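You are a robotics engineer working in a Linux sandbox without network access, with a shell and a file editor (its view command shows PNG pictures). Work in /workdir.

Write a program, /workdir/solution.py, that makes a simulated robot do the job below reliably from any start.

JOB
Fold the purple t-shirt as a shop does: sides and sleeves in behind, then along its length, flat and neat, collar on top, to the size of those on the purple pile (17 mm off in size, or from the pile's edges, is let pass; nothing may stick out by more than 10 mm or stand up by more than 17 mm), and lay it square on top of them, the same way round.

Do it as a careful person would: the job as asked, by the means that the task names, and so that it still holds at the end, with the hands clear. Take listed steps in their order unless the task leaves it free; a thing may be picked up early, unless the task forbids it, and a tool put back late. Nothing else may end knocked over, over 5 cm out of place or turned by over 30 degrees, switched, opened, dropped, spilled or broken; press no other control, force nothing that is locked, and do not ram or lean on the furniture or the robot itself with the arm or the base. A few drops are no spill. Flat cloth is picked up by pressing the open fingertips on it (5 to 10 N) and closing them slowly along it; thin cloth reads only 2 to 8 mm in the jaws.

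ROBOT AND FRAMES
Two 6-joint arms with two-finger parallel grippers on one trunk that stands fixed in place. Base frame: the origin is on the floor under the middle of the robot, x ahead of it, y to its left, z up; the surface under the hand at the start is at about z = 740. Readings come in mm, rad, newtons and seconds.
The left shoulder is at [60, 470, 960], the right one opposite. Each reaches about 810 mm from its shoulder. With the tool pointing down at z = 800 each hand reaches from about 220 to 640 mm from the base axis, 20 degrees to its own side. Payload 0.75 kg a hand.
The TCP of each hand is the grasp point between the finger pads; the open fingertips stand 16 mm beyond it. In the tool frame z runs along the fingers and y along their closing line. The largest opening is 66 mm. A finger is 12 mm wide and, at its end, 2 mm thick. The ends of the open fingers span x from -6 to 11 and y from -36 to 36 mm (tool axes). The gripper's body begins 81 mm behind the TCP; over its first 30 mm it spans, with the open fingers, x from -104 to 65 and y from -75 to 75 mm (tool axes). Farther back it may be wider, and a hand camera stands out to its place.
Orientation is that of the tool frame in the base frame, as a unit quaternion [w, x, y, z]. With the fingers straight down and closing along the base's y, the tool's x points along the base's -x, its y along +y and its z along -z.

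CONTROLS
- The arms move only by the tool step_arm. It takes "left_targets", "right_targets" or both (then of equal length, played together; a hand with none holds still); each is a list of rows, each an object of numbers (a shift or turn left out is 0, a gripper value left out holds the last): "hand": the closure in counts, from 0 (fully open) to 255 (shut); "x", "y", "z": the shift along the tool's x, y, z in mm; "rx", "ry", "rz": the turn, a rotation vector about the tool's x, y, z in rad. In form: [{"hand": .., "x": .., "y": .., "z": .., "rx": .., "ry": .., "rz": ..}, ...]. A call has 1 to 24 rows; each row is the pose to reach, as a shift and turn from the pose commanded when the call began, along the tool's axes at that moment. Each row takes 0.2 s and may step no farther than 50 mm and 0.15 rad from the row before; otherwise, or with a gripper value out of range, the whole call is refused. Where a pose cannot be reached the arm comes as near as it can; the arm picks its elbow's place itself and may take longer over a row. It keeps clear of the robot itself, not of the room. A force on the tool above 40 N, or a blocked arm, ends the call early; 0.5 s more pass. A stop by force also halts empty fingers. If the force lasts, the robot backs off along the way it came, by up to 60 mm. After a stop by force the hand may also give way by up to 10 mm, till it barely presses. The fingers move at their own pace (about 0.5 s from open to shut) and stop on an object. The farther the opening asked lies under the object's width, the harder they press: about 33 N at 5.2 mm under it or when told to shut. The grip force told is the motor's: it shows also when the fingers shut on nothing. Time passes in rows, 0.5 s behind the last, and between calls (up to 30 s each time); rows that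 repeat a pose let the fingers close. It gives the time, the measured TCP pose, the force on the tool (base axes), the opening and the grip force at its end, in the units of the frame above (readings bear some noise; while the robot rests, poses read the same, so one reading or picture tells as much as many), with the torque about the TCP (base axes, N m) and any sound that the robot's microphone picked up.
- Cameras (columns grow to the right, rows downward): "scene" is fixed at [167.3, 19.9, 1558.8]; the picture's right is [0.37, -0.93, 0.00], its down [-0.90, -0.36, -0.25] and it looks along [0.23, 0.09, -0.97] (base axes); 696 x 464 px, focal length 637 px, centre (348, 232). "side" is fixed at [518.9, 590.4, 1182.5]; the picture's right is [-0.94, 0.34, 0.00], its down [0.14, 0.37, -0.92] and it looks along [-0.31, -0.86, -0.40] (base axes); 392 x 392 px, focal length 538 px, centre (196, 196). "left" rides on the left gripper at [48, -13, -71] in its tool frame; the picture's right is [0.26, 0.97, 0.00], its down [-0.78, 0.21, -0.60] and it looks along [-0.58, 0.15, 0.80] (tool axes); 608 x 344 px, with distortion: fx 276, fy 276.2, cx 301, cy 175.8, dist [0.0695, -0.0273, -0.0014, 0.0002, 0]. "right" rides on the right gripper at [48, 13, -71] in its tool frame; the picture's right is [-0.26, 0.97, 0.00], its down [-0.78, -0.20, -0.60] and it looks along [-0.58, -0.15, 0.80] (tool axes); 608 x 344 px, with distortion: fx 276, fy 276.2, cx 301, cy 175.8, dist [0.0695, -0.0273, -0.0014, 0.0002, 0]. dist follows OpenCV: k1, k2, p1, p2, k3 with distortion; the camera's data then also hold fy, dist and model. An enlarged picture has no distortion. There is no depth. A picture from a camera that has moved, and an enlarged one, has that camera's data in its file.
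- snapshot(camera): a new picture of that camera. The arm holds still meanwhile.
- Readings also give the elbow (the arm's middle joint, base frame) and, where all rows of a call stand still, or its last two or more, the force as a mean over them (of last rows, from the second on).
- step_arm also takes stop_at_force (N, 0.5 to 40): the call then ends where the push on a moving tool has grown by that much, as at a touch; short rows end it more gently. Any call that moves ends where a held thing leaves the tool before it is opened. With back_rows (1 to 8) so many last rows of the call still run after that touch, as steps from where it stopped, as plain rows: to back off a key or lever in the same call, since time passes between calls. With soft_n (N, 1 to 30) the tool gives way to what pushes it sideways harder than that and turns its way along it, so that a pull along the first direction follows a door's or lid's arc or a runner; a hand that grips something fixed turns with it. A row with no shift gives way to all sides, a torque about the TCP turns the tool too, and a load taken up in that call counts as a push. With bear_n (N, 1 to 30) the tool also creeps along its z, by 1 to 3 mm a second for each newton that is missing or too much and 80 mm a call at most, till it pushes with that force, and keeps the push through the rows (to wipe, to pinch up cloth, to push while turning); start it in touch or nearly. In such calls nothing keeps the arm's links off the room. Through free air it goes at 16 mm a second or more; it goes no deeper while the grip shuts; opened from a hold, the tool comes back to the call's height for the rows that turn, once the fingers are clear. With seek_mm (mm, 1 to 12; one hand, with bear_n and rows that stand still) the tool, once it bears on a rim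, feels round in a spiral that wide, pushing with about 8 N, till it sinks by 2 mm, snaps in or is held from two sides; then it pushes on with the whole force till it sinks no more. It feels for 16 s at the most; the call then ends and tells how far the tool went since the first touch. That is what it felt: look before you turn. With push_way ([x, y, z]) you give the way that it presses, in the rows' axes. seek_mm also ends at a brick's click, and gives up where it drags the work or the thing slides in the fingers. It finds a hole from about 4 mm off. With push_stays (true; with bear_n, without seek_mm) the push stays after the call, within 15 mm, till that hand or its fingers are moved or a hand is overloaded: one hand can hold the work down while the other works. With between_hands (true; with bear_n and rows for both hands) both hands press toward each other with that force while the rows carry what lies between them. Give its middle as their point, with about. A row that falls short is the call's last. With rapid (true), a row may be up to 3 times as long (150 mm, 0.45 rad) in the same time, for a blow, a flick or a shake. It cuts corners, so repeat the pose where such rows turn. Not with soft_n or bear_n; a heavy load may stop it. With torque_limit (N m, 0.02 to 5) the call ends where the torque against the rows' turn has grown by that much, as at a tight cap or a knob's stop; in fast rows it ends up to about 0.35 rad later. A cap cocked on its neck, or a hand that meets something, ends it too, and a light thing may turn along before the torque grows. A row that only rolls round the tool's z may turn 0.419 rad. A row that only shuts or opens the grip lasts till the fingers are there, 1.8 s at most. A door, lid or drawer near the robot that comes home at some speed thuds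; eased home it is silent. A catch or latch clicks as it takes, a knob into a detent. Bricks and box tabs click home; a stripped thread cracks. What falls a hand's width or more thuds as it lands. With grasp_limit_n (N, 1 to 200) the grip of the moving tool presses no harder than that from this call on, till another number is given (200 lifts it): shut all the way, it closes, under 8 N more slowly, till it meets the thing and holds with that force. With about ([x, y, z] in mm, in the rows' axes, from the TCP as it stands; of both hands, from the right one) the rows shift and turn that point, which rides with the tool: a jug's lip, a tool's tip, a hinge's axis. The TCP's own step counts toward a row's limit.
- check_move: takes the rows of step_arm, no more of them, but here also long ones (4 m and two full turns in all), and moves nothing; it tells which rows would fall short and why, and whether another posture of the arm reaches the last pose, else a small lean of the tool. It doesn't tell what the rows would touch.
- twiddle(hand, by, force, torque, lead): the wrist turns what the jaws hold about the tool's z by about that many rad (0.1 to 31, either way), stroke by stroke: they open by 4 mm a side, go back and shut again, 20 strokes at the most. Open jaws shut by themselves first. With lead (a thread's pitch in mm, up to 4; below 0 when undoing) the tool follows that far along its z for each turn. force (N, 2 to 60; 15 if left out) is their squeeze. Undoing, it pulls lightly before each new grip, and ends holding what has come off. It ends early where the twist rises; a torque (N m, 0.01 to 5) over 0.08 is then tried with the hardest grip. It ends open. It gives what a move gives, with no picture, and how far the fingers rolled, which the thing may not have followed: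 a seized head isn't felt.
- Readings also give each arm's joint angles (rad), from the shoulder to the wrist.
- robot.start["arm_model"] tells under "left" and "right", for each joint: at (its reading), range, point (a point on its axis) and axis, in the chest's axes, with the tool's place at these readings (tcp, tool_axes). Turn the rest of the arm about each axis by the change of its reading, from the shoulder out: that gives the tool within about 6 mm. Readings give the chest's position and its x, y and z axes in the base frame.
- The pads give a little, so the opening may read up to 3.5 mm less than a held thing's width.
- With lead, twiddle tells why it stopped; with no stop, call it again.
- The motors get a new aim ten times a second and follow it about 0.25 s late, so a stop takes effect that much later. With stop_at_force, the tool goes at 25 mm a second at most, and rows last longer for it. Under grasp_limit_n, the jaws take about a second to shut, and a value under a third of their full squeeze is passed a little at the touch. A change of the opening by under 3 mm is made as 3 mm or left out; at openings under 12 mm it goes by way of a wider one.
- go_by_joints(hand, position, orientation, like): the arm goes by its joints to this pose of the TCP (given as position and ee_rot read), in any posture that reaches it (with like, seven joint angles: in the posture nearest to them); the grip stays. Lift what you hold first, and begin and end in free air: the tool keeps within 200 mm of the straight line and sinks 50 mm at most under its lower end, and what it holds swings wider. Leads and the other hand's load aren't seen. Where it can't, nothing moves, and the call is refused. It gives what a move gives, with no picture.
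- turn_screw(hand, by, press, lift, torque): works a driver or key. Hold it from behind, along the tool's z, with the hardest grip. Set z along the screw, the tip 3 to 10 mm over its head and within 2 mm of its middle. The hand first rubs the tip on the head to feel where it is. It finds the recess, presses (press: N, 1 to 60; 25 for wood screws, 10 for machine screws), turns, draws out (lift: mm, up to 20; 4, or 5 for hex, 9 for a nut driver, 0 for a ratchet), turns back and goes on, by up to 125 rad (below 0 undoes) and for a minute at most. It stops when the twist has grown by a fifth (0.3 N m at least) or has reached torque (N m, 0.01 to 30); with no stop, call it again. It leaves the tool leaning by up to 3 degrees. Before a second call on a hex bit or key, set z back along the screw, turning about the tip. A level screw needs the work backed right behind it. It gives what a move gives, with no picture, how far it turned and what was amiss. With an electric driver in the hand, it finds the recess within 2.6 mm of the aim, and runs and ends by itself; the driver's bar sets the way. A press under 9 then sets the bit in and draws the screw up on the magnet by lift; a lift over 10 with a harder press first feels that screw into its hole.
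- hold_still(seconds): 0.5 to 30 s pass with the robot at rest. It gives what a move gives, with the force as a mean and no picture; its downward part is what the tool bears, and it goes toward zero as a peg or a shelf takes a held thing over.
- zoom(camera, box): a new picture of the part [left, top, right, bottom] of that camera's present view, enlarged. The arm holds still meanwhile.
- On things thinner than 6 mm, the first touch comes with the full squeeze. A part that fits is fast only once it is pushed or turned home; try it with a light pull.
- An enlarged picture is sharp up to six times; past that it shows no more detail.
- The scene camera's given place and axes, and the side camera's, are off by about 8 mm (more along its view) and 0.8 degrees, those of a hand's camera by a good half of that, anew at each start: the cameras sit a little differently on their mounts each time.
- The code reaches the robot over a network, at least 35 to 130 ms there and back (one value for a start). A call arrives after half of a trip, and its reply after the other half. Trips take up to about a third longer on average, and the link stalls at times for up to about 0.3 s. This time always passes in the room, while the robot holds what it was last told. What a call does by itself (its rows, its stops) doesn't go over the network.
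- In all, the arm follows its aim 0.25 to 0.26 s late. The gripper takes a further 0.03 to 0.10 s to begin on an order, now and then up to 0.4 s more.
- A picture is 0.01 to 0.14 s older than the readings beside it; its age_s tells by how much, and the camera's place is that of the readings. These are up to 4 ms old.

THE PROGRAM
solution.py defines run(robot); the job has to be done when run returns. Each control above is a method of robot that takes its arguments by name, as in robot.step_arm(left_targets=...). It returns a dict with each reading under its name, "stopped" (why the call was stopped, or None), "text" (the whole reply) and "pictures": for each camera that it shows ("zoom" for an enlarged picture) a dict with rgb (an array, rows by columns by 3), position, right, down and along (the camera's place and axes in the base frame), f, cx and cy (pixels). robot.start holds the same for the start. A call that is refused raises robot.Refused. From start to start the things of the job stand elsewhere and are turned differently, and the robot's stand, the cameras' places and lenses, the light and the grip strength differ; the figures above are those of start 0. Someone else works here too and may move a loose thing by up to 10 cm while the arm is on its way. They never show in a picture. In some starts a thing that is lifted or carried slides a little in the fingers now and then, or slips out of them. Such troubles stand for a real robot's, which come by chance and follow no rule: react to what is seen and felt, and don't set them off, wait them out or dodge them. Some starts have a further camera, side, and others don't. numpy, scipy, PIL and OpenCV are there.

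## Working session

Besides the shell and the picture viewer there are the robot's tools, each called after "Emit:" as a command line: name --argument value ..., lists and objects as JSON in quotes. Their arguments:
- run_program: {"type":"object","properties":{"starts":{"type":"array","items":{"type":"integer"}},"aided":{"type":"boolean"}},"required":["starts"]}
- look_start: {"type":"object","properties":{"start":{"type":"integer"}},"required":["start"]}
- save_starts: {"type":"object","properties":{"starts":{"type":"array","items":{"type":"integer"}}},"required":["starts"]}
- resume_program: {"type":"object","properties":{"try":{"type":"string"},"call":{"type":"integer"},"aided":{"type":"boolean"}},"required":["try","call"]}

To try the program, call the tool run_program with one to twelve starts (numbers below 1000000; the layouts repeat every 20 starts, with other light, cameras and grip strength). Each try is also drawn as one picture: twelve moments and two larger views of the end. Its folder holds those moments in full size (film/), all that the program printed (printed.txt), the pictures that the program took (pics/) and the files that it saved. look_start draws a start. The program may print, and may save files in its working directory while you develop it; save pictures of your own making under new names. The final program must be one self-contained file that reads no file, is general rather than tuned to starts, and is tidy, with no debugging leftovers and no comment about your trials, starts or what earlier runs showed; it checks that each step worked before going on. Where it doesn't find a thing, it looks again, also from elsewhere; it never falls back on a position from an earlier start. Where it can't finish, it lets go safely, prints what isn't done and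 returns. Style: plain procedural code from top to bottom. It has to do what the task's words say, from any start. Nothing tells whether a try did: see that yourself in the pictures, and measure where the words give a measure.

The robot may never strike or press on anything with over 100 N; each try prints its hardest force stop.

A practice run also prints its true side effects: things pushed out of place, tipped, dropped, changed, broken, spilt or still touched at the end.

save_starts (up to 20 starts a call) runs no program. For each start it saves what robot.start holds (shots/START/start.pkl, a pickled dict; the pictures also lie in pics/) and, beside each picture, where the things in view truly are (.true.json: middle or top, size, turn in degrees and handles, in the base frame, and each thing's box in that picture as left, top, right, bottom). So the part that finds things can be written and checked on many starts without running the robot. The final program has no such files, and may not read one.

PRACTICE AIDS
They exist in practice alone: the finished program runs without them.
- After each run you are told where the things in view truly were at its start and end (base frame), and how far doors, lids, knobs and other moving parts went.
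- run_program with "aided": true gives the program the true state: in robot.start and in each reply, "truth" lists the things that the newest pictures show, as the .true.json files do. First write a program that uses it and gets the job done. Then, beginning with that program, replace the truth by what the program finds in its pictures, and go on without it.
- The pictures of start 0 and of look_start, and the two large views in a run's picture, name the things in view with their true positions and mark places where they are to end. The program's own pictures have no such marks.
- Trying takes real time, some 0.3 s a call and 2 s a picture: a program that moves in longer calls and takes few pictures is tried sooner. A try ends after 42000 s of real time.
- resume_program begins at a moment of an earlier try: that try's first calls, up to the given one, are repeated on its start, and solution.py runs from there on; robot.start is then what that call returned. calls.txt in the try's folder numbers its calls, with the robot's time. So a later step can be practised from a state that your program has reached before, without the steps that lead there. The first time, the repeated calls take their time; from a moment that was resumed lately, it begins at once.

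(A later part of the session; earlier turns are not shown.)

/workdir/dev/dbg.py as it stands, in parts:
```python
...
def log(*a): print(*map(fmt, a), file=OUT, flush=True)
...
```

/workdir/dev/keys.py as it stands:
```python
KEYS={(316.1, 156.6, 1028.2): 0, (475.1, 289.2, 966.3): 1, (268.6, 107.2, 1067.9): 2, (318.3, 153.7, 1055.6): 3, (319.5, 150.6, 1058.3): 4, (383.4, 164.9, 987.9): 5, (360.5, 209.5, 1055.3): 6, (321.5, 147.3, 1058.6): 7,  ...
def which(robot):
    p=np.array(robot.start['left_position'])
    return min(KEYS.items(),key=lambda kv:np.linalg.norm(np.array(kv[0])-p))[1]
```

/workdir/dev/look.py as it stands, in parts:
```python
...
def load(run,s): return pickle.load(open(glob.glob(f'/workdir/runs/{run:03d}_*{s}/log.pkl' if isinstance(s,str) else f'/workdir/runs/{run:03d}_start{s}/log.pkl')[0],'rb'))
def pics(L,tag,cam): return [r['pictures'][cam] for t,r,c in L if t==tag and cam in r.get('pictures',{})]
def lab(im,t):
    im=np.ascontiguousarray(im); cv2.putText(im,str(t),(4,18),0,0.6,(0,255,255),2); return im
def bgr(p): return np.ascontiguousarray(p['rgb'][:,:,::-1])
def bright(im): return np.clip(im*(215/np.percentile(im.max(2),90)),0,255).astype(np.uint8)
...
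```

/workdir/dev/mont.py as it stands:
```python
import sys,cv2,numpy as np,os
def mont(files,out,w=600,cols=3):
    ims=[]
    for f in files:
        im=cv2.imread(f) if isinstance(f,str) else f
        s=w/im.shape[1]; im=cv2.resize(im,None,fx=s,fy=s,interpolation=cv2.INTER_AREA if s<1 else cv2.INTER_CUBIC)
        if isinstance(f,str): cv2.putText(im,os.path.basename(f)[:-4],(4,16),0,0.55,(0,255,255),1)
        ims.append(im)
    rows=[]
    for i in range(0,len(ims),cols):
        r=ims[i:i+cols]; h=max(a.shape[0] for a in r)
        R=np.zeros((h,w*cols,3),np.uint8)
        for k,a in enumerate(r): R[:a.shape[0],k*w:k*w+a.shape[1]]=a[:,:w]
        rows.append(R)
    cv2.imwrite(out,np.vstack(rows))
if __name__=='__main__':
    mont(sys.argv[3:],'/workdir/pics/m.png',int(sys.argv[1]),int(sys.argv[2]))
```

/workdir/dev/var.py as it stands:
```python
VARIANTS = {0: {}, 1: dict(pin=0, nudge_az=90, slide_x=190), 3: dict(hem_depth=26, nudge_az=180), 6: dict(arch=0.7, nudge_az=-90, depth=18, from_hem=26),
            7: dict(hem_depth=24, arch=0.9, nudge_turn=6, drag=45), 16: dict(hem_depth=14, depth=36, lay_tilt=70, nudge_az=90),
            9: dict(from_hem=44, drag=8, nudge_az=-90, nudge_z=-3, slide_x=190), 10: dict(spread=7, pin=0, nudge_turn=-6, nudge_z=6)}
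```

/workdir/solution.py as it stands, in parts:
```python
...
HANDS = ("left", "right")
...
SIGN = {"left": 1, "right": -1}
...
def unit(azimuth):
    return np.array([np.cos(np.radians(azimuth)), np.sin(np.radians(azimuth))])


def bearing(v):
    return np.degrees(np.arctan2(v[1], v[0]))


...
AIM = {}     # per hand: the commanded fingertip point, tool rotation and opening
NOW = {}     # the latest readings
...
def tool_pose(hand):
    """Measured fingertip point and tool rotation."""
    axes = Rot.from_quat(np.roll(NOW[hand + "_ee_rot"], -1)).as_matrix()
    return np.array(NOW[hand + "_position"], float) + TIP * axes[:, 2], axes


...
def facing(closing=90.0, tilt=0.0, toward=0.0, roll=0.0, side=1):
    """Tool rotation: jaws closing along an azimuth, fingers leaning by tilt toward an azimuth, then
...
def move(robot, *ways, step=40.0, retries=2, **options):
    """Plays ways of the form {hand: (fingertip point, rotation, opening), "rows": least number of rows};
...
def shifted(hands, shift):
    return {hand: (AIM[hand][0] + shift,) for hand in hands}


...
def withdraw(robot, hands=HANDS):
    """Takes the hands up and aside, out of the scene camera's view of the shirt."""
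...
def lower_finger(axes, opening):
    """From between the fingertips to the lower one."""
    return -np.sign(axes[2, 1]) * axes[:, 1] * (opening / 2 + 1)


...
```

View /workdir/pics/m.png

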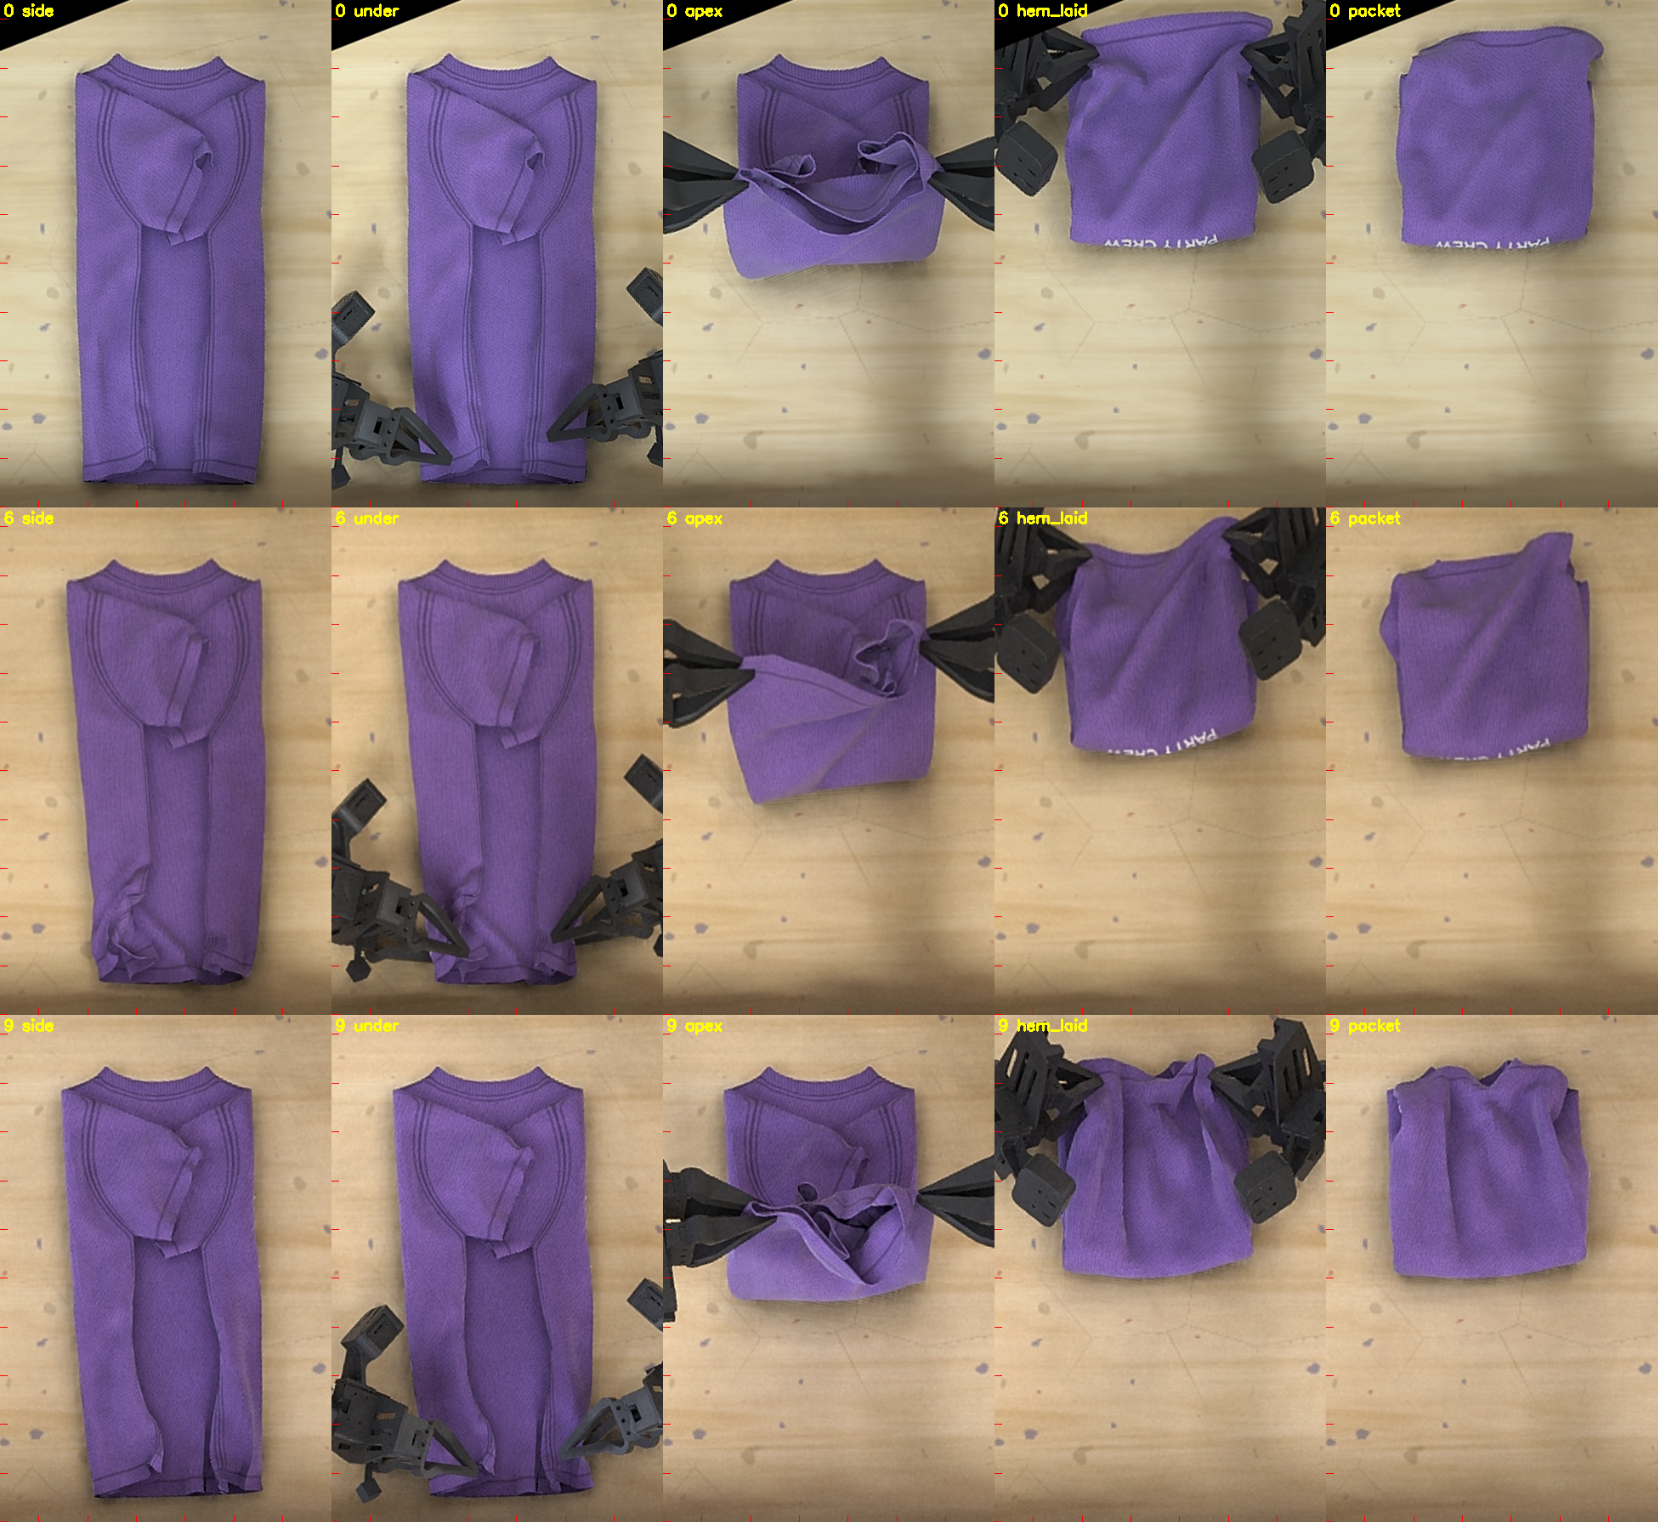

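```bash
cd /workdir/dev; cat > /tmp/a.py <<'E'
import sys; sys.path.insert(0,'/workdir/dev')
from look import *
ims=[]
for s in (0,6,9):
    L=load(15,s)
    for tag in ('before','after','nudged'):
        p=pics(L,tag,'left')[-1]
        ims.append(lab(bright(bgr(p)),f'{s} {tag}'))
mont(ims,'../pics/m.png',560,3)
E
python3 /tmp/a.py; for s in 0 6 9; do grep -A40 '^packet' ../runs/015_start$s/out.txt | grep '^#' | cut -c1-200; done; ls ../runs/015_start0 ../runs/015_start0/film
```

```text
#under own [[679.0, -59.0], [656.0, 62.0], [568.0, -15.0], [561.0, 52.0]] neck [651.0, 23.0, 742.0] top 787.0 c [560.0, 17.0, 752.0]
#scooped own [[680.0, -59.0], [654.0, 63.0], [569.0, -15.0], [561.0, 49.0]] neck [651.0, 24.0, 742.0] top 792.0 c [560.0, 17.0, 754.0]
#hanging own [[579.0, 182.0], [534.0, 259.0], [470.0, 217.0], [492.0, 220.0]] neck [532.0, 242.0, 873.0] top 995.0 c [463.0, 229.0, 866.0]
#laid own [[466.0, 538.0], [473.0, 518.0], [357.0, 540.0], [385.0, 539.0]] neck [423.0, 554.0, 800.0] top 839.0 c [369.0, 492.0, 805.0]
#opened own [[466.0, 538.0], [476.0, 516.0], [355.0, 542.0], [384.0, 541.0]] neck [424.0, 557.0, 802.0] top 838.0 c [368.0, 494.0, 803.0]
#drawn own [[466.0, 538.0], [477.0, 515.0], [355.0, 542.0], [384.0, 541.0]] neck [424.0, 557.0, 802.0] top 838.0 c [368.0, 493.0, 803.0]
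#after own [[466.0, 538.0], [477.0, 515.0], [355.0, 542.0], [384.0, 541.0]] neck [424.0, 557.0, 802.0] top 838.0 c [368.0, 493.0, 803.0]
#nudged own [[467.0, 539.0], [481.0, 512.0], [361.0, 546.0], [387.0, 541.0]] neck [426.0, 557.0, 801.0] top 835.0 c [372.0, 494.0, 801.0]
#under own [[673.0, -24.0], [627.0, 110.0], [594.0, -14.0], [564.0, 52.0]] neck [654.0, 26.0, 742.0] top 789.0 c [555.0, 22.0, 753.0]
#scooped own [[673.0, -21.0], [624.0, 119.0], [594.0, -13.0], [565.0, 54.0]] neck [653.0, 28.0, 742.0] top 788.0 c [556.0, 25.0, 753.0]
#hanging own [[559.0, 216.0], [512.0, 279.0], [490.0, 235.0], [431.0, 241.0]] neck [538.0, 281.0, 893.0] top 1013.0 c [454.0, 236.0, 876.0]
#laid own [[438.0, 498.0], [383.0, 322.0], [353.0, 437.0], [334.0, 418.0]] neck [406.0, 402.0, 791.0] top 835.0 c [327.0, 399.0, 802.0]
#opened own [[439.0, 497.0], [386.0, 312.0], [354.0, 440.0], [334.0, 419.0]] neck [406.0, 404.0, 790.0] top 835.0 c [327.0, 400.0, 802.0]
#drawn own [[438.0, 497.0], [385.0, 308.0], [354.0, 439.0], [334.0, 419.0]] neck [406.0, 403.0, 790.0] top 835.0 c [327.0, 400.0, 802.0]
#after own [[438.0, 497.0], [385.0, 308.0], [354.0, 439.0], [334.0, 419.0]] neck [406.0, 403.0, 790.0] top 835.0 c [327.0, 400.0, 802.0]
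#nudged own [[439.0, 495.0], [386.0, 304.0], [356.0, 434.0], [336.0, 414.0]] neck [406.0, 400.0, 791.0] top 827.0 c [327.0, 397.0, 799.0]
#under own [[658.0, -24.0], [638.0, 84.0], [583.0, -9.0], [558.0, 52.0]] neck [655.0, 31.0, 742.0] top 791.0 c [550.0, 30.0, 752.0]
#scooped own [[658.0, -22.0], [636.0, 87.0], [583.0, -8.0], [561.0, 55.0]] neck [652.0, 34.0, 742.0] top 790.0 c [552.0, 34.0, 754.0]
#hanging own [[544.0, 228.0], [518.0, 303.0], [495.0, 233.0], [499.0, 225.0]] neck [526.0, 303.0, 890.0] top 1019.0 c [464.0, 259.0, 889.0]
#laid own [[407.0, 610.0], [460.0, 503.0], [388.0, 559.0], [395.0, 519.0]] neck [454.0, 549.0, 801.0] top 842.0 c [369.0, 511.0, 804.0]
#opened own [[407.0, 610.0], [460.0, 504.0], [388.0, 562.0], [395.0, 521.0]] neck [455.0, 551.0, 801.0] top 838.0 c [367.0, 512.0, 803.0]
#drawn own [[407.0, 610.0], [460.0, 504.0], [388.0, 562.0], [395.0, 521.0]] neck [455.0, 550.0, 801.0] top 838.0 c [368.0, 511.0, 802.0]
#after own [[407.0, 610.0], [460.0, 504.0], [388.0, 562.0], [395.0, 521.0]] neck [455.0, 550.0, 801.0] top 838.0 c [368.0, 511.0, 802.0]
#nudged own [[408.0, 611.0], [459.0, 505.0], [387.0, 562.0], [399.0, 523.0]] neck [453.0, 551.0, 799.0] top 834.0 c [367.0, 512.0, 799.0]
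../runs/015_start0:
calls.txt
film
film.png
log.pkl
out.txt
pics
printed.txt
solution.py

../runs/015_start0/film:
00_0s.png
01_17s.png
02_28s.png
03_43s.png
04_53s.png
05_68s.png
06_79s.png
07_95s.png
08_111s.png
09_133s.png
10_140s.png
11_152s.png
```

View /workdir/pics/m.png

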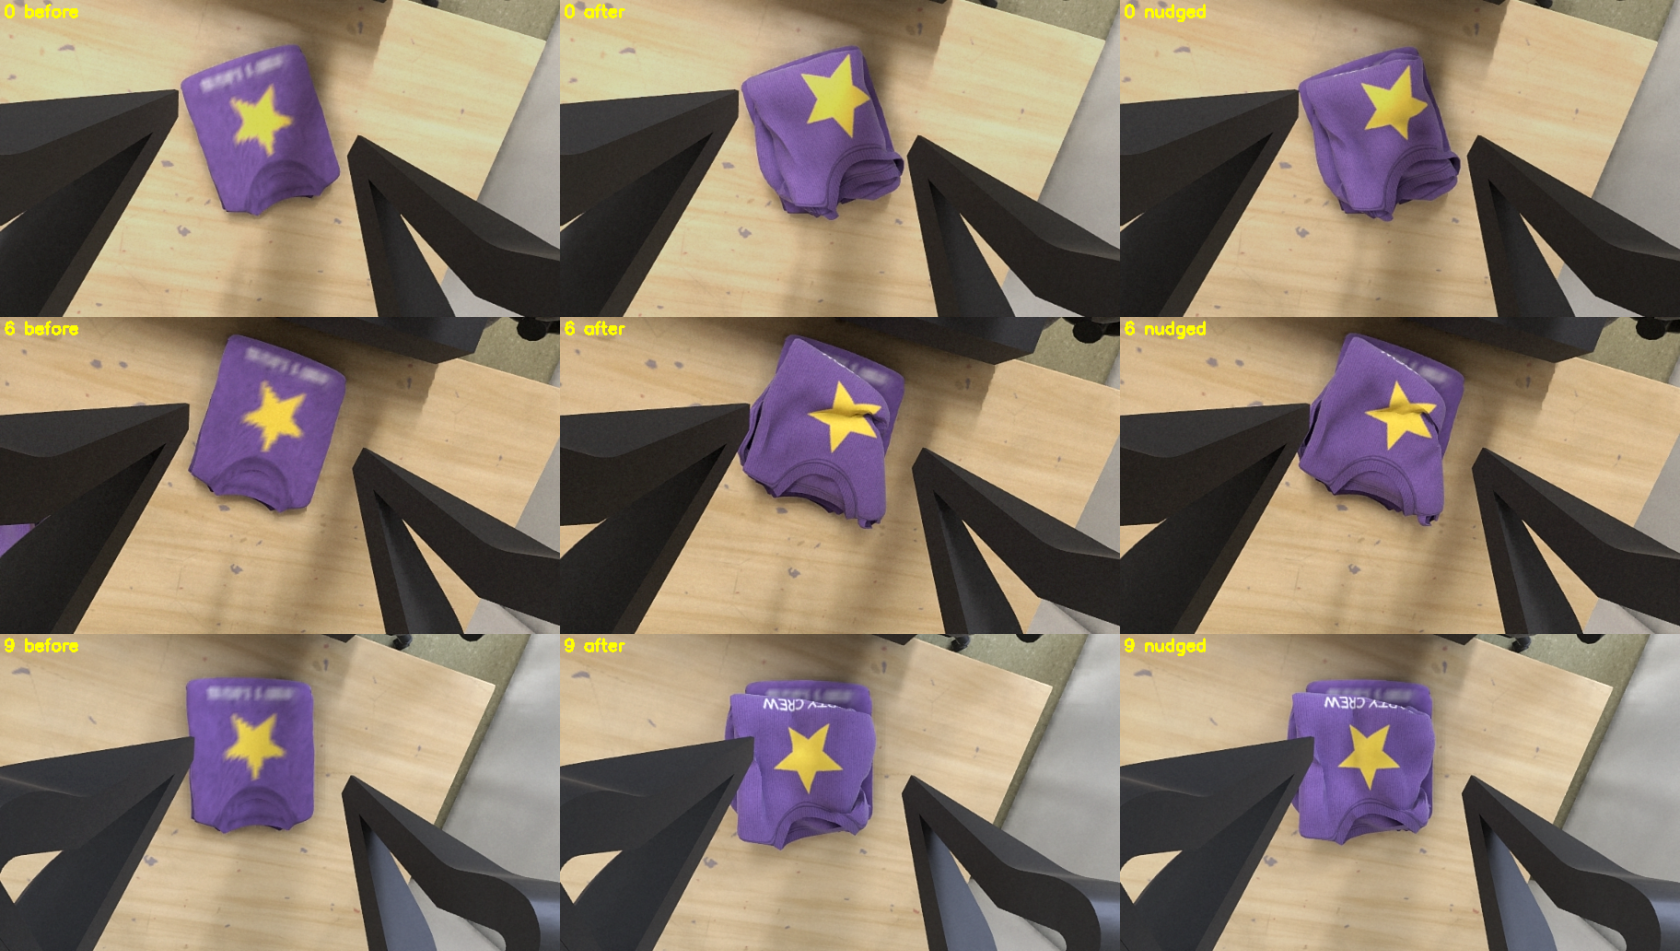

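```bash
cd /workdir; ls runs/011*; ls runs/011*/pics | tr '\n' ' '; cat runs/011*/out.txt | cut -c1-220 | tail -30; cat dev/lib5.py | sed -n 30,74p
```

```text
calls.txt
film
film.png
log.pkl
out.txt
pics
printed.txt
solution.py
137_left.json 137_left.png 138_right.json 138_right.png 143_scene.json 143_scene.png 144_side.json 144_side.png 145_left.json 145_left.png 147_scene.json 147_scene.png 148_side.json 148_side.png 149_left.json 149_left.png 151_scene.json 151_scene.png 152_side.json 152_side.png 153_left.json 153_left.png 155_scene.json 155_scene.png 156_side.json 156_side.png 157_left.json 157_left.png 162_scene.json 162_scene.png 163_side.json 163_side.png 164_left.json 164_left.png 166_scene.json 166_scene.png 167_side.json 167_side.png 168_left.json 168_left.png 170_scene.json 170_scene.png 171_side.json 171_side.png 172_left.json 172_left.png 174_scene.json 174_scene.png 175_side.json 175_side.png 176_left.json 176_left.png 179_scene.json 179_scene.png 180_side.json 180_side.png 181_left.json 181_left.png 183_scene.json 183_scene.png 184_side.json 184_side.png 185_left.json 185_left.png 188_scene.json 188_scene.png 189_side.json 189_side.png 190_left.json 190_left.png 192_scene.json 192_scene.png 193_side.json 193_side.png 194_left.json 194_left.png 196_scene.json 196_scene.png 197_side.json 197_side.png pinned         t=98.7 r p=[526.9  -4.8 767.4] err=[ 1.9  0.2 10. ] rot=[-0.2 -0.3 -0.2] F=[-12.3, -13.2, 8.9] gap=39.5 gf=0.0 stop=None
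hover {'own_corners': [[645.0, -87.0, 749.0], [632.0, 62.0, 744.0], [539.0, -46.0, 756.0], [520.0, 27.0, 749.0]], 'neck': [621.0, 3.0, 742.0], 'top_z': 777.0}
down           t=102.8 l p=[529.1 105.8 775.6] err=[-0.9 -2.4 10.2] rot=[-1.  1. -0.] F=[-16.5, 9.6, 13.9] gap=54.6 gf=0.0 stop=None
down {'own_corners': [[645.0, -87.0, 749.0], [632.0, 62.0, 744.0], [539.0, -46.0, 756.0], [520.0, 27.0, 749.0]], 'neck': [621.0, 3.0, 742.0], 'top_z': 777.0}
under          t=104.8 l p=[548.7  64.5 775.7] err=[18.7 18.3 10.3] rot=[-1.   0.   2.2] F=[-10.1, 11.9, 9.8] gap=55.4 gf=0.1 stop=None
under {'own_corners': [[644.0, -87.0, 749.0], [631.0, 61.0, 744.0], [539.0, -46.0, 756.0], [520.0, 26.0, 749.0]], 'neck': [621.0, 2.0, 742.0], 'top_z': 779.0}
closed         t=106.7 l p=[532.1  47.9 770.9] err=[ 2.1 -4.   6. ] rot=[-0.9  0.2  0.1] F=[3.0, -2.5, 1.5] gap=8.3 gf=16.4 stop=None
closed {'own_corners': [[645.0, -86.0, 748.0], [609.0, 58.0, 744.0], [539.0, -46.0, 757.0], [518.0, 26.0, 749.0]], 'neck': [615.0, 4.0, 742.0], 'top_z': 793.0}
up1 {'own_corners': [[634.0, -13.0, 742.0], [560.0, 108.0, 833.0], [518.0, 15.0, 771.0], [488.0, 51.0, 831.0]], 'neck': [569.0, 70.0, 798.0], 'top_z': 903.0}
up             t=114.6 l p=[447.8 187.1 988.9] err=[-2.5 -0.5 -9.8] rot=[-0.3  1.7 -0.2] F=[2.3, -1.4, -6.3] gap=7.8 gf=15.1 stop=None
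up2 {'own_corners': [[547.0, 185.0, 783.0], [513.0, 231.0, 950.0], [456.0, 181.0, 871.0], [417.0, 147.0, 758.0]], 'neck': [518.0, 207.0, 914.0], 'top_z': 1028.0}
over           t=117.8 l p=[443.9 604.5 992.5] err=[-0.9 -2.9 -6.5] rot=[-1.8  0.4  0.1] F=[-10.4, -3.8, -3.6] gap=7.5 gf=14.9 stop=None
over {'own_corners': [[533.0, 578.0, 783.0], [504.0, 647.0, 951.0], [447.0, 585.0, 876.0], [472.0, 457.0, 787.0]], 'neck': [501.0, 642.0, 914.0], 'top_z': 1033.0}
laymid {'own_corners': [[534.0, 575.0, 783.0], [532.0, 495.0, 870.0], [449.0, 569.0, 824.0], [472.0, 457.0, 787.0]], 'neck': [522.0, 520.0, 838.0], 'top_z': 941.0}
fix            t=123.9 l p=[452.  398.6 805.2] err=[-0.2 -3.6  2.2] rot=[-1.2  0.6 -0.2] F=[-3.3, 1.2, 4.6] gap=7.3 gf=13.8 stop=None
laid {'own_corners': [[535.0, 573.0, 783.0], [547.0, 406.0, 788.0], [452.0, 508.0, 805.0], [473.0, 456.0, 782.0]], 'neck': [531.0, 465.0, 789.0], 'top_z': 836.0}
open {'own_corners': [[536.0, 573.0, 783.0], [548.0, 402.0, 788.0], [452.0, 509.0, 804.0], [473.0, 457.0, 782.0]], 'neck': [531.0, 465.0, 789.0], 'top_z': 827.0}
out {'own_corners': [[536.0, 573.0, 783.0], [549.0, 399.0, 789.0], [453.0, 509.0, 804.0], [473.0, 457.0, 783.0]], 'neck': [532.0, 464.0, 789.0], 'top_z': 827.0}
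look {'own_corners': [[536.0, 573.0, 783.0], [549.0, 399.0, 789.0], [453.0, 509.0, 804.0], [473.0, 457.0, 783.0]], 'neck': [532.0, 464.0, 789.0], 'top_z': 827.0}
final {'own_corners': [[536.0, 573.0, 783.0], [549.0, 399.0, 789.0], [453.0, 509.0, 804.0], [473.0, 457.0, 783.0]], 'neck': [532.0, 464.0, 789.0], 'top_z': 827.0}
    mh=np.array([200,166.5])-unit(azh)*(dh-2); ms=np.array([546,252.])-unit(az)*(d-2); o=np.array([34.,yc])
    for h,s,m,hf in ((cross,hem,mh,half[0]),(own,sl,ms,half[1])):
        s['q0']=(o+m)*M+s['off']*0.7; s['p1']=(o+[m[0],2*hf-m[1]])*M+s['off']*0.7; s['dir']=np.array([0,-sg]); s['out']=out
    hem['Rq']=mir(lean('right',[*(hem['q0']*M),750],92,86),sg); sl['Rq']=mir(lean('left',[*(sl['q0']*M),750],az,az-90),sg)
    hem['R1']=mir(lean('right',[*(hem['p1']*M),750],82,88,t0=25),sg); sl['R1']=mir(lean('left',[*(sl['p1']*M),754],85,-32,t0=15),sg)
    go(robot,{h:T([*s['p0'],750],s['R']) for h,s in sp.items()},{h:T([*s['q0'],750],s['Rq']) for h,s in sp.items()},step=28); show('dragged')
    fix(robot,{h:[*s['q0'],750] for h,s in sp.items()}); shots(robot,'dragged')
    for s in sp.values(): s['p0']=s['q0']; s['R']=s['Rq']
    EXP['o']=o*M; fold(robot,sp); fix(robot,{h:[*s['p1'],750] for h,s in sp.items()}); shots(robot,'fixed')
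    let_go(robot,sp); home(robot); shots(robot,'side%d'%sg)
def strip_slide(robot,x=255):
    if DRY: neck=EXP['o']+[634,0]
    else: neck=np.array(shirt()['neck'][:2])
    dl=np.array([x+434,0])-neck; u=dl/np.linalg.norm(dl)
    slide(robot,'right',neck-[200,0]+u*60,dl); home(robot); shots(robot,'strip')
def Tf(pt,R,w,sg=1): return T(np.array(pt,float)-sg*R[:,1]*(w/2+1),R,counts(w))
ALL=('scene','side','left')
def scoop(robot,E,v,depth=32,tilt=58,w=56,pin=None):
    az=np.degrees(np.arctan2(v[1],v[0])); R=ori(az,tilt,az+180)
    if pin is not None:
        go(robot,{'right':T([*pin,830],lean('right',[*pin,740],az+80-180*(az>100)),counts(40))},{'right':T([*pin,785],lean('right',[*pin,740],az+80-180*(az>100)))})
        go(robot,{'right':(CMD['right'][0]-[0,0,42],),'n':3}); show('pinned',['right'])
    a=E+v*22
    go(robot,{'left':Tf([*a,830],R,w)},{'left':Tf([*a,765],R,w)}); shots(robot,'hover',ALL)
    go(robot,{'left':Tf([*a,741-7/stiff('left',a)],R,w),'n':3}); show('down',['left']); shots(robot,'down',ALL)
    go(robot,{'left':(CMD['left'][0]-np.r_[v*(22+depth+8),0],)},step=12); show('under',['left']); shots(robot,'under',ALL)
    CMD['left'][2]=255
    go(robot,{'left':(CMD['left'][0]+R[:,1]*(w/2-4)*0.45+[0,0,7/stiff('left',a)],),'n':4},{'n':2},grasp_limit_n=30); show('closed',['left']); shots(robot,'closed',ALL)
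    if pin is not None: lift(robot,['right'],90); home(robot,['right'])
def turn_over(robot,az0,Pc,psi,L=168,drag=25,tilt=62):
    v=unit(psi+90); az=psi+90; p=tippos('left')
    go(robot,{'left':T([*(p[:2]+[-30,30]),742+L*0.75],ori(az0,35,az0+195))},step=30); shots(robot,'up1',ALL)
    go(robot,{'left':T([*(p[:2]+[-80,150]),800+L+15],ori(az0,12,az0+200))},step=30); show('up',['left']); shots(robot,'up2',ALL)
    far=Pc+v*(94.5+drag)
    go(robot,{'left':T([*far,800+L+15],ori(az))},step=35); show('over',['left']); shots(robot,'over',ALL)
    ways=[]
    for k in range(0,9):
        a=np.pi/2*k/8; ways.append({'left':T([*(far-v*L*np.sin(a)**1.35),800+(L-18)*np.cos(a)**1.35],ori(az,tilt*min(1,k/7),az))})
    go(robot,*ways[:5],step=28); shots(robot,'laymid',ALL)
    end=Pc+v*(94.5-L); R=ori(az,tilt,az)
    go(robot,*ways[5:],{'left':T([*end,798],R)},step=25); fix(robot,{'left':[*end,796]},zw=1); shots(robot,'laid',ALL)
    go(robot,{'left':(CMD['left'][0]+R[:,1]*13,None,counts(34)),'n':3}); shots(robot,'open',ALL)
    go(robot,{'left':(CMD['left'][0]+R[:,1]*0-np.r_[v*55,0],)},step=15); go(robot,{'left':(CMD['left'][0]+np.r_[-v*20,90],)}); shots(robot,'out',ALL)
    go(robot,{'left':([Pc[0]-10,Pc[1]-30,1000],ori(90,30,180),0)}); shots(robot,'look',ALL)
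    go(robot,{'left':([330,100,950],ori(),0)}); shots(robot,'final',('scene','side'))
```

```bash
cd /workdir/runs/011*/pics; python3 - <<'E'
import sys; sys.path.insert(0,'/workdir/dev')
from look import *
ims=[]
for n in ('143_scene','162_scene','166_scene','163_side','167_side','170_scene','174_scene','179_scene','196_scene','194_left','190_left','197_side'):
    a=bright(cv2.imread(n+'.png')); 
    if 'scene' in n: a=a[:260,:560]
    ims.append(lab(cv2.resize(a,(520,int(520*a.shape[0]/a.shape[1])))[:340],n))
ims=[cv2.copyMakeBorder(i,0,340-i.shape[0],0,0,0) for i in ims]
mont(ims,'/workdir/pics/m.png',520,3)
E
```

```text
(no output)
```

View /workdir/pics/m.png

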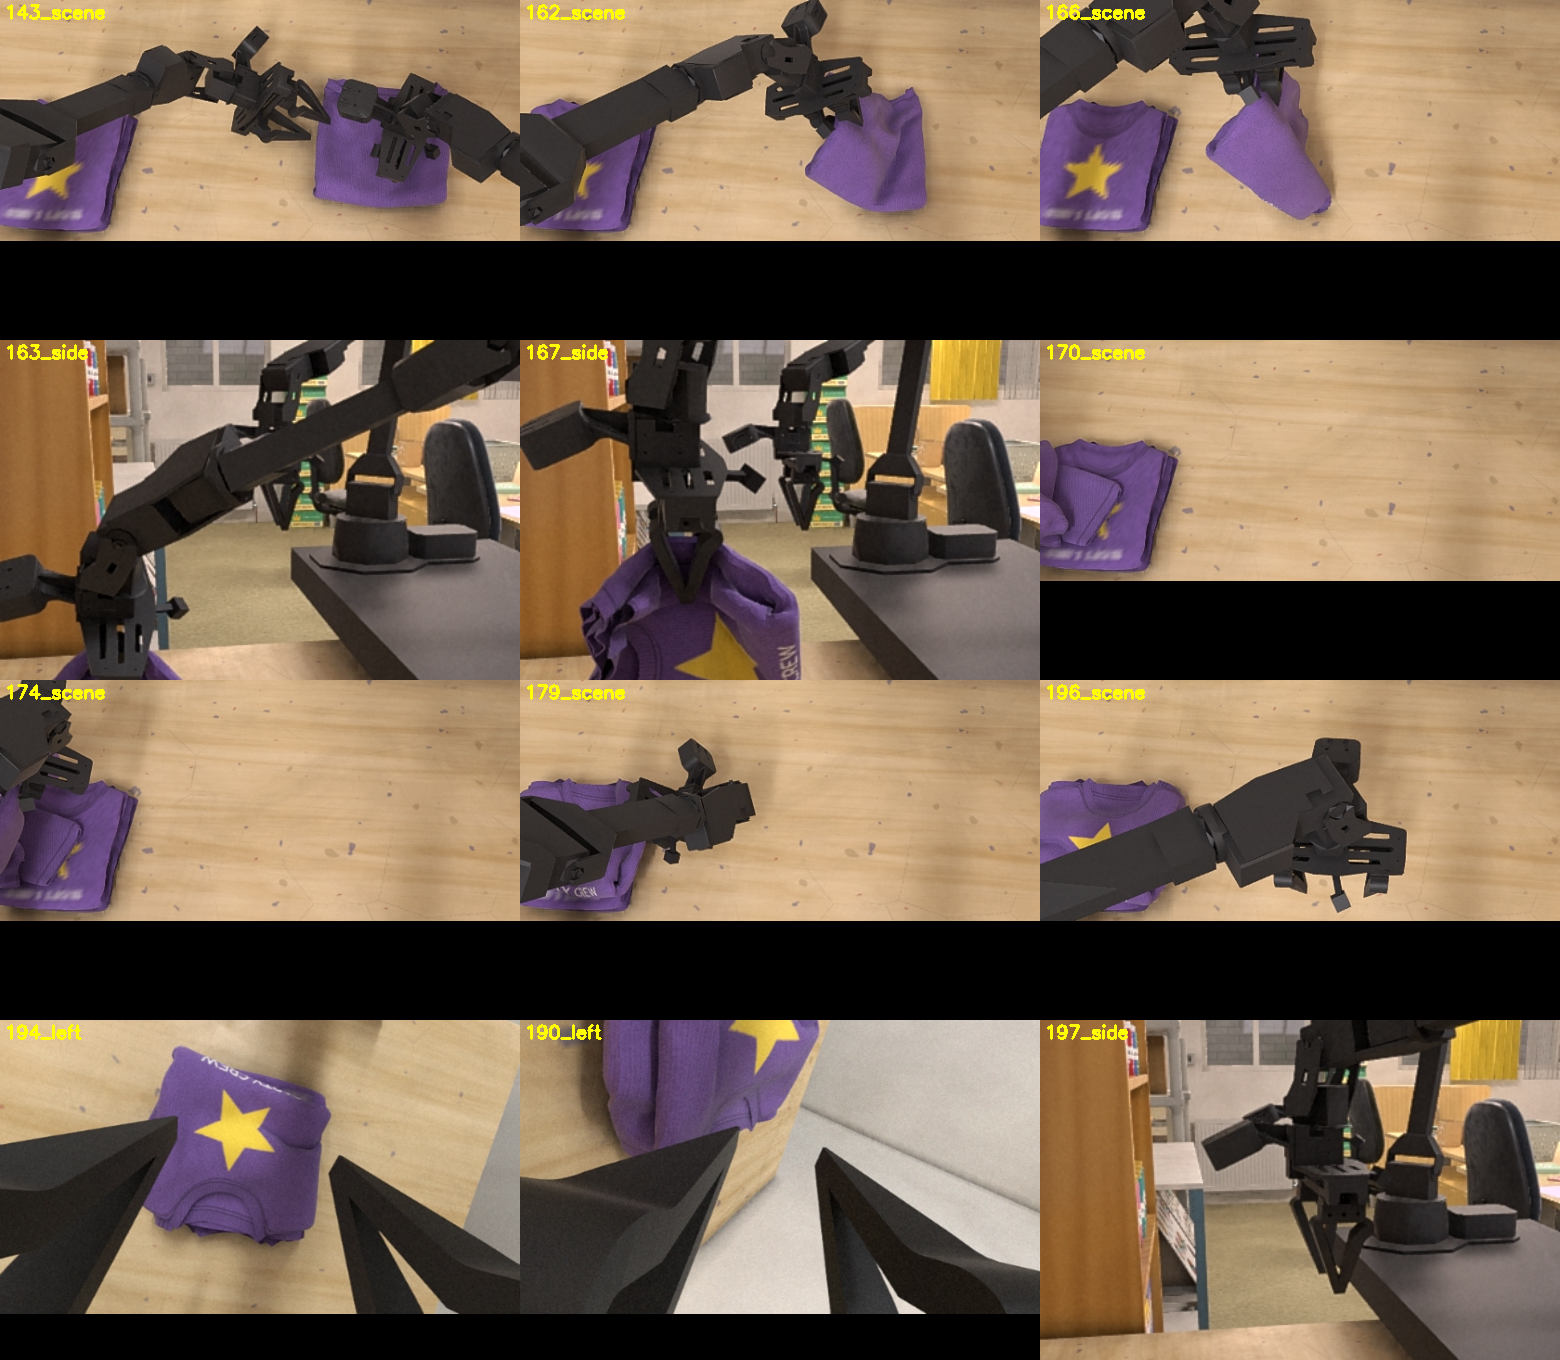

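```bash
cd /workdir; grep -l 'bear_n' dev/*.py runs/*/solution.py | head; grep -h 'bear_n\|stop_at_force' dev/*.py | head; grep -h 'bear\|stop_at' runs/*/calls.txt | head -5 | cut -c1-300; python3 - <<'E'
import sys; sys.path.insert(0,'/workdir/dev')
from look import *
L=load(15,1)
for t,r,c in L:
    if r.get('stopped'): print(r['text'][:1500]); print(list(r.keys())); break
m=pickle.load(open('/workdir/shots/0/start.pkl','rb'))['arm_model']['left']; print(m)
E
```

```text
time: 71.2
left_position: [270.0, 130.6, 773.5]
left_ee_rot: [-0.077, 0.123, 0.86, -0.489]
left_ft_force: [1.8, 0.0, 0.8]
left_torque: [-0.05, 0.11, 0.03]
left_finger_gap: 54.9
left_gripper_force: 0.0
left_joint angles: [0.592, 0.649, 0.0, 2.206, 1.686, 0.977, -1.223]
left_elbow: [250.0, 342.0, 1163.0]
right_position: [271.9, -115.8, 774.1]
right_ee_rot: [-0.087, -0.131, 0.857, 0.49]
right_ft_force: [-0.3, -1.9, 1.1]
right_torque: [0.07, 0.03, -0.03]
right_finger_gap: 54.6
right_gripper_force: 0.1
right_joint angles: [0.62, 0.667, 0.0, 2.149, 1.66, 0.979, -1.168]
right_elbow: [249.0, -335.1, 1158.9]
left joints allow a turn about the tool's z of: [1.745, -4.189]
right joints allow a turn about the tool's z of: [4.189, -1.745]
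chest position: [-0.3, -0.0, 960.0]
chest axes: [[1.0, 0.0, 0.0002], [0.0, 1.0, 0.0], [-0.0002, 0.0, 1.0]]
stops so far: 1, the hardest at 42 N
stopped in row 14 (right hand): the force on the tool passed its limit at 42 N (the readings are from after the stop); the commanded pose is now the measured one
['stopped', 'text', 'time', 'left_position', 'left_ee_rot', 'left_ft_force', 'left_torque', 'left_finger_gap', 'left_gripper_force', 'left_joint angles', 'left_elbow', 'right_position', 'right_ee_rot', 'right_ft_force', 'right_torque', 'right_finger_gap', 'right_gripper_force', 'right_joint angles', 'right_elbow', "left joints allow a turn about the tool's z of", "right joints allow a turn about the tool's z of", 'chest position', 'chest axes', 'stops so far', 'stopped in row 14 (right hand)', 'truth', 'pictures']
{'at': [0.88453, 0.16598, 0.0, 1.46555, 0.00262, 1.52507, 0.88122], 'range': [[-3.05433, 3.05433], [-1.81514, 1.22173], [0.0, 0.0], [0.03491, 3.10669], [-3.05433, 3.05433], [-1.8326, 2.19911], [-3.05433, 3.05433]], 'point': [[60.0, 470.0, -48.1], [60.0, 470.0, 0.0], [60.0, 470.0, 0.0], [128.6, 386.2, 286.0], [255.1, 231.8, 273.9], [318.4, 154.6, 267.8], [317.2, 155.6, 163.1]], 'axis': [[0.0, 0.0, -1.0], [0.7736, 0.6336, 0.0], [0.0, 0.0, 0.0], [0.7736, 0.6336, 0.0], [-0.6325, 0.7722, 0.0606], [0.7735, 0.6338, -0.0026], [0.0115, -0.0099, 0.9999]], 'slides': [False, False, False, False, False, False, False], 'tcp': [316.1, 156.5, 68.1], 'tool_axes': [[-0.9999, 0.0024, 0.0107], [0.0025, 0.9999, 0.0099], [-0.0107, 0.0099, -0.9999]]}
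```

```bash
cd /workdir/dev; cat > x1.py <<'E'

def run(robot):
    NOW.update(robot.start)
    for hand in HANDS:
        AIM[hand] = [*tool_pose(hand), 66]
    withdraw(robot)
    def txt(): log('   TXT', [k + ': ' + str(v) for k, v in NOW.items() if not k.startswith(('left_', 'right_', 'chest', 'truth', 'pictures', 'text', 'time', 'left joints', 'right joints'))], NOW['text'].split('chest axes')[-1][60:])
    def call(ways, **k):
        try: move(robot, *ways, retries=0, **k)
        except (Failed, robot.Refused) as e: log('EXC', repr(e))
        log(str(k), NOW['text'].split('chest axes')[-1].split('\n', 1)[-1])
    ax = {h: facing(-118 + 180, 58, -118, side=s) for h, s in SIGN.items()}
    inw = {h: np.r_[unit(bearing(ax[h][:, 2])), 0] for h in HANDS}
    p0 = {h: np.array([300, 255 * s + 20, 0.]) for h, s in SIGN.items()}
    def hover(hs):
        move(robot, *[{h: (p0[h] + [0, 0, z] - lower_finger(ax[h], 56), ax[h], 56) for h in hs} for z in (820, 762)])
    log('A'); hover(['left'])
    down = list(map(float, ax['left'].T @ [0, 0, -1]))
    call([{'left': (), 'rows': 8}], bear_n=2, push_way=down)
    call([{'left': (AIM['left'][0] + 45 * inw['left'],)}], step=10, bear_n=2, push_way=down)
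    call([{'left': (), 'rows': 2}])
    call([shifted(['left'], [0, 0, 40])])
    log('B'); hover(HANDS)
    call([{'left': (), 'right': (), 'rows': 8}], bear_n=2)
    call([{h: (AIM[h][0] + 45 * inw[h],) for h in HANDS}], step=10, bear_n=2)
    call([{'left': (), 'right': (), 'rows': 2}])
    call([shifted(HANDS, [0, 0, 40])])
    log('C'); hover(HANDS)
    for h in HANDS:
        call([shifted([h], [0, 0, -30])], step=5, stop_at_force=8)
    call([{h: (AIM[h][0] + 45 * inw[h] + [0, 0, 3],) for h in HANDS}], step=10)
    call([shifted(HANDS, [0, 0, 40])])
E
cat > mkx.sh <<'E'
#!/bin/bash
cd /workdir/dev
cat p[1-6]_*.py $1 keys.py var.py dbg.py > ../solution.py; python3 -m py_compile ../solution.py; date
E
chmod +x mkx.sh; ./mkx.sh x1.py
```

```text
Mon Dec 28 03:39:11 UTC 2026
```

Emit:
run_program --starts '[1,3,7]' --aided true

```text
start 1: the program ran to its end; ended at 25 s after 16 calls; force stops 0; side effects: none; picture: runs/016_start1/film.png
truly, at the start (base frame, mm): purple t-shirt middle [431.0, 20.0, 742.0], its own corners (two of the hem, then the upper outer ends) [[200.0, -147.0, 742.0], [200.0, 186.0, 742.0], [546.0, 272.0, 743.0], [546.0, -232.0, 743.0]], the middle of its top edge [634.0, 20.0, 742.0], 100% lying open; folded purple t-shirt middle [449.0, 488.0, 771.0], turned -88.0 degrees; folded purple t-shirt middle [460.0, 482.0, 750.0], turned -90.0 degrees
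truly, at the end (base frame, mm): purple t-shirt middle [431.0, 20.0, 742.0], its own corners (two of the hem, then the upper outer ends) [[200.0, -147.0, 742.0], [200.0, 186.0, 742.0], [546.0, 272.0, 743.0], [546.0, -232.0, 743.0]], the middle of its top edge [634.0, 20.0, 742.0], 100% lying open; folded purple t-shirt middle [449.0, 488.0, 771.0], turned -88.0 degrees; folded purple t-shirt middle [460.0, 482.0, 750.0], turned -90.0 degrees
STOP 21.1 ['_run_code', 'call'] stopped in row 3 (left hand): the force on the tool changed by as much
STOP 22.4 ['_run_code', 'call'] stopped in row 4 (right hand): the force on the tool changed by as muc

start 3: the program ran to its end; ended at 25 s after 17 calls; force stops 1, the hardest at 40 N; side effects: wk pile was pushed out of place; picture: runs/016_start3/film.png
truly, at the start (base frame, mm): purple t-shirt middle [431.0, 20.0, 742.0], its own corners (two of the hem, then the upper outer ends) [[200.0, -147.0, 742.0], [200.0, 186.0, 742.0], [546.0, 272.0, 743.0], [546.0, -232.0, 743.0]], the middle of its top edge [634.0, 20.0, 742.0], 100% lying open; folded purple t-shirt middle [357.0, 418.0, 771.0], turned -108.0 degrees; confetti tube middle [570.0, -474.0, 845.0], turned -95.0 degrees; folded purple t-shirt middle [363.0, 409.0, 750.0], turned -111.0 degrees
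truly, at the end (base frame, mm): purple t-shirt middle [431.0, 20.0, 742.0], its own corners (two of the hem, then the upper outer ends) [[200.0, -147.0, 742.0], [200.0, 186.0, 742.0], [546.0, 272.0, 743.0], [546.0, -232.0, 743.0]], the middle of its top edge [634.0, 20.0, 742.0], 100% lying open; folded purple t-shirt middle [310.0, 331.0, 771.0], turned -104.0 degrees; folded purple t-shirt middle [318.0, 323.0, 750.0], turned -108.0 degrees; confetti tube middle [570.0, -474.0, 845.0], turned -95.0 degrees
STOP 4.7 ['_run_code', 'hover'] stopped in row 11 (left hand): the force on the tool passed its limit 
STOP 21.8 ['_run_code', 'call'] stopped in row 4 (left hand): the force on the tool changed by as much
STOP 23.1 ['_run_code', 'call'] stopped in row 4 (right hand): the force on the tool changed by as muc

start 7: the program ran to its end; ended at 25 s after 16 calls; force stops 0; side effects: none; picture: runs/016_start7/film.png
truly, at the start (base frame, mm): purple t-shirt middle [431.0, 20.0, 742.0], its own corners (two of the hem, then the upper outer ends) [[200.0, -147.0, 742.0], [200.0, 186.0, 742.0], [546.0, 272.0, 743.0], [546.0, -232.0, 743.0]], the middle of its top edge [634.0, 20.0, 742.0], 100% lying open; confetti tube middle [570.0, -474.0, 845.0], turned -95.0 degrees; folded purple t-shirt middle [378.0, 486.0, 771.0], turned -71.0 degrees
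truly, at the end (base frame, mm): purple t-shirt middle [431.0, 20.0, 742.0], its own corners (two of the hem, then the upper outer ends) [[200.0, -147.0, 742.0], [200.0, 186.0, 742.0], [546.0, 272.0, 743.0], [546.0, -232.0, 743.0]], the middle of its top edge [634.0, 20.0, 742.0], 100% lying open; folded purple t-shirt middle [380.0, 490.0, 771.0], turned -73.0 degrees; folded purple t-shirt middle [392.0, 488.0, 750.0], turned -74.0 degrees; confetti tube middle [570.0, -474.0, 845.0], turned -95.0 degrees
STOP 20.7 ['_run_code', 'call'] stopped in row 3 (left hand): the force on the tool changed by as much
STOP 22.3 ['_run_code', 'call'] stopped in row 5 (right hand): the force on the tool changed by as muc
```

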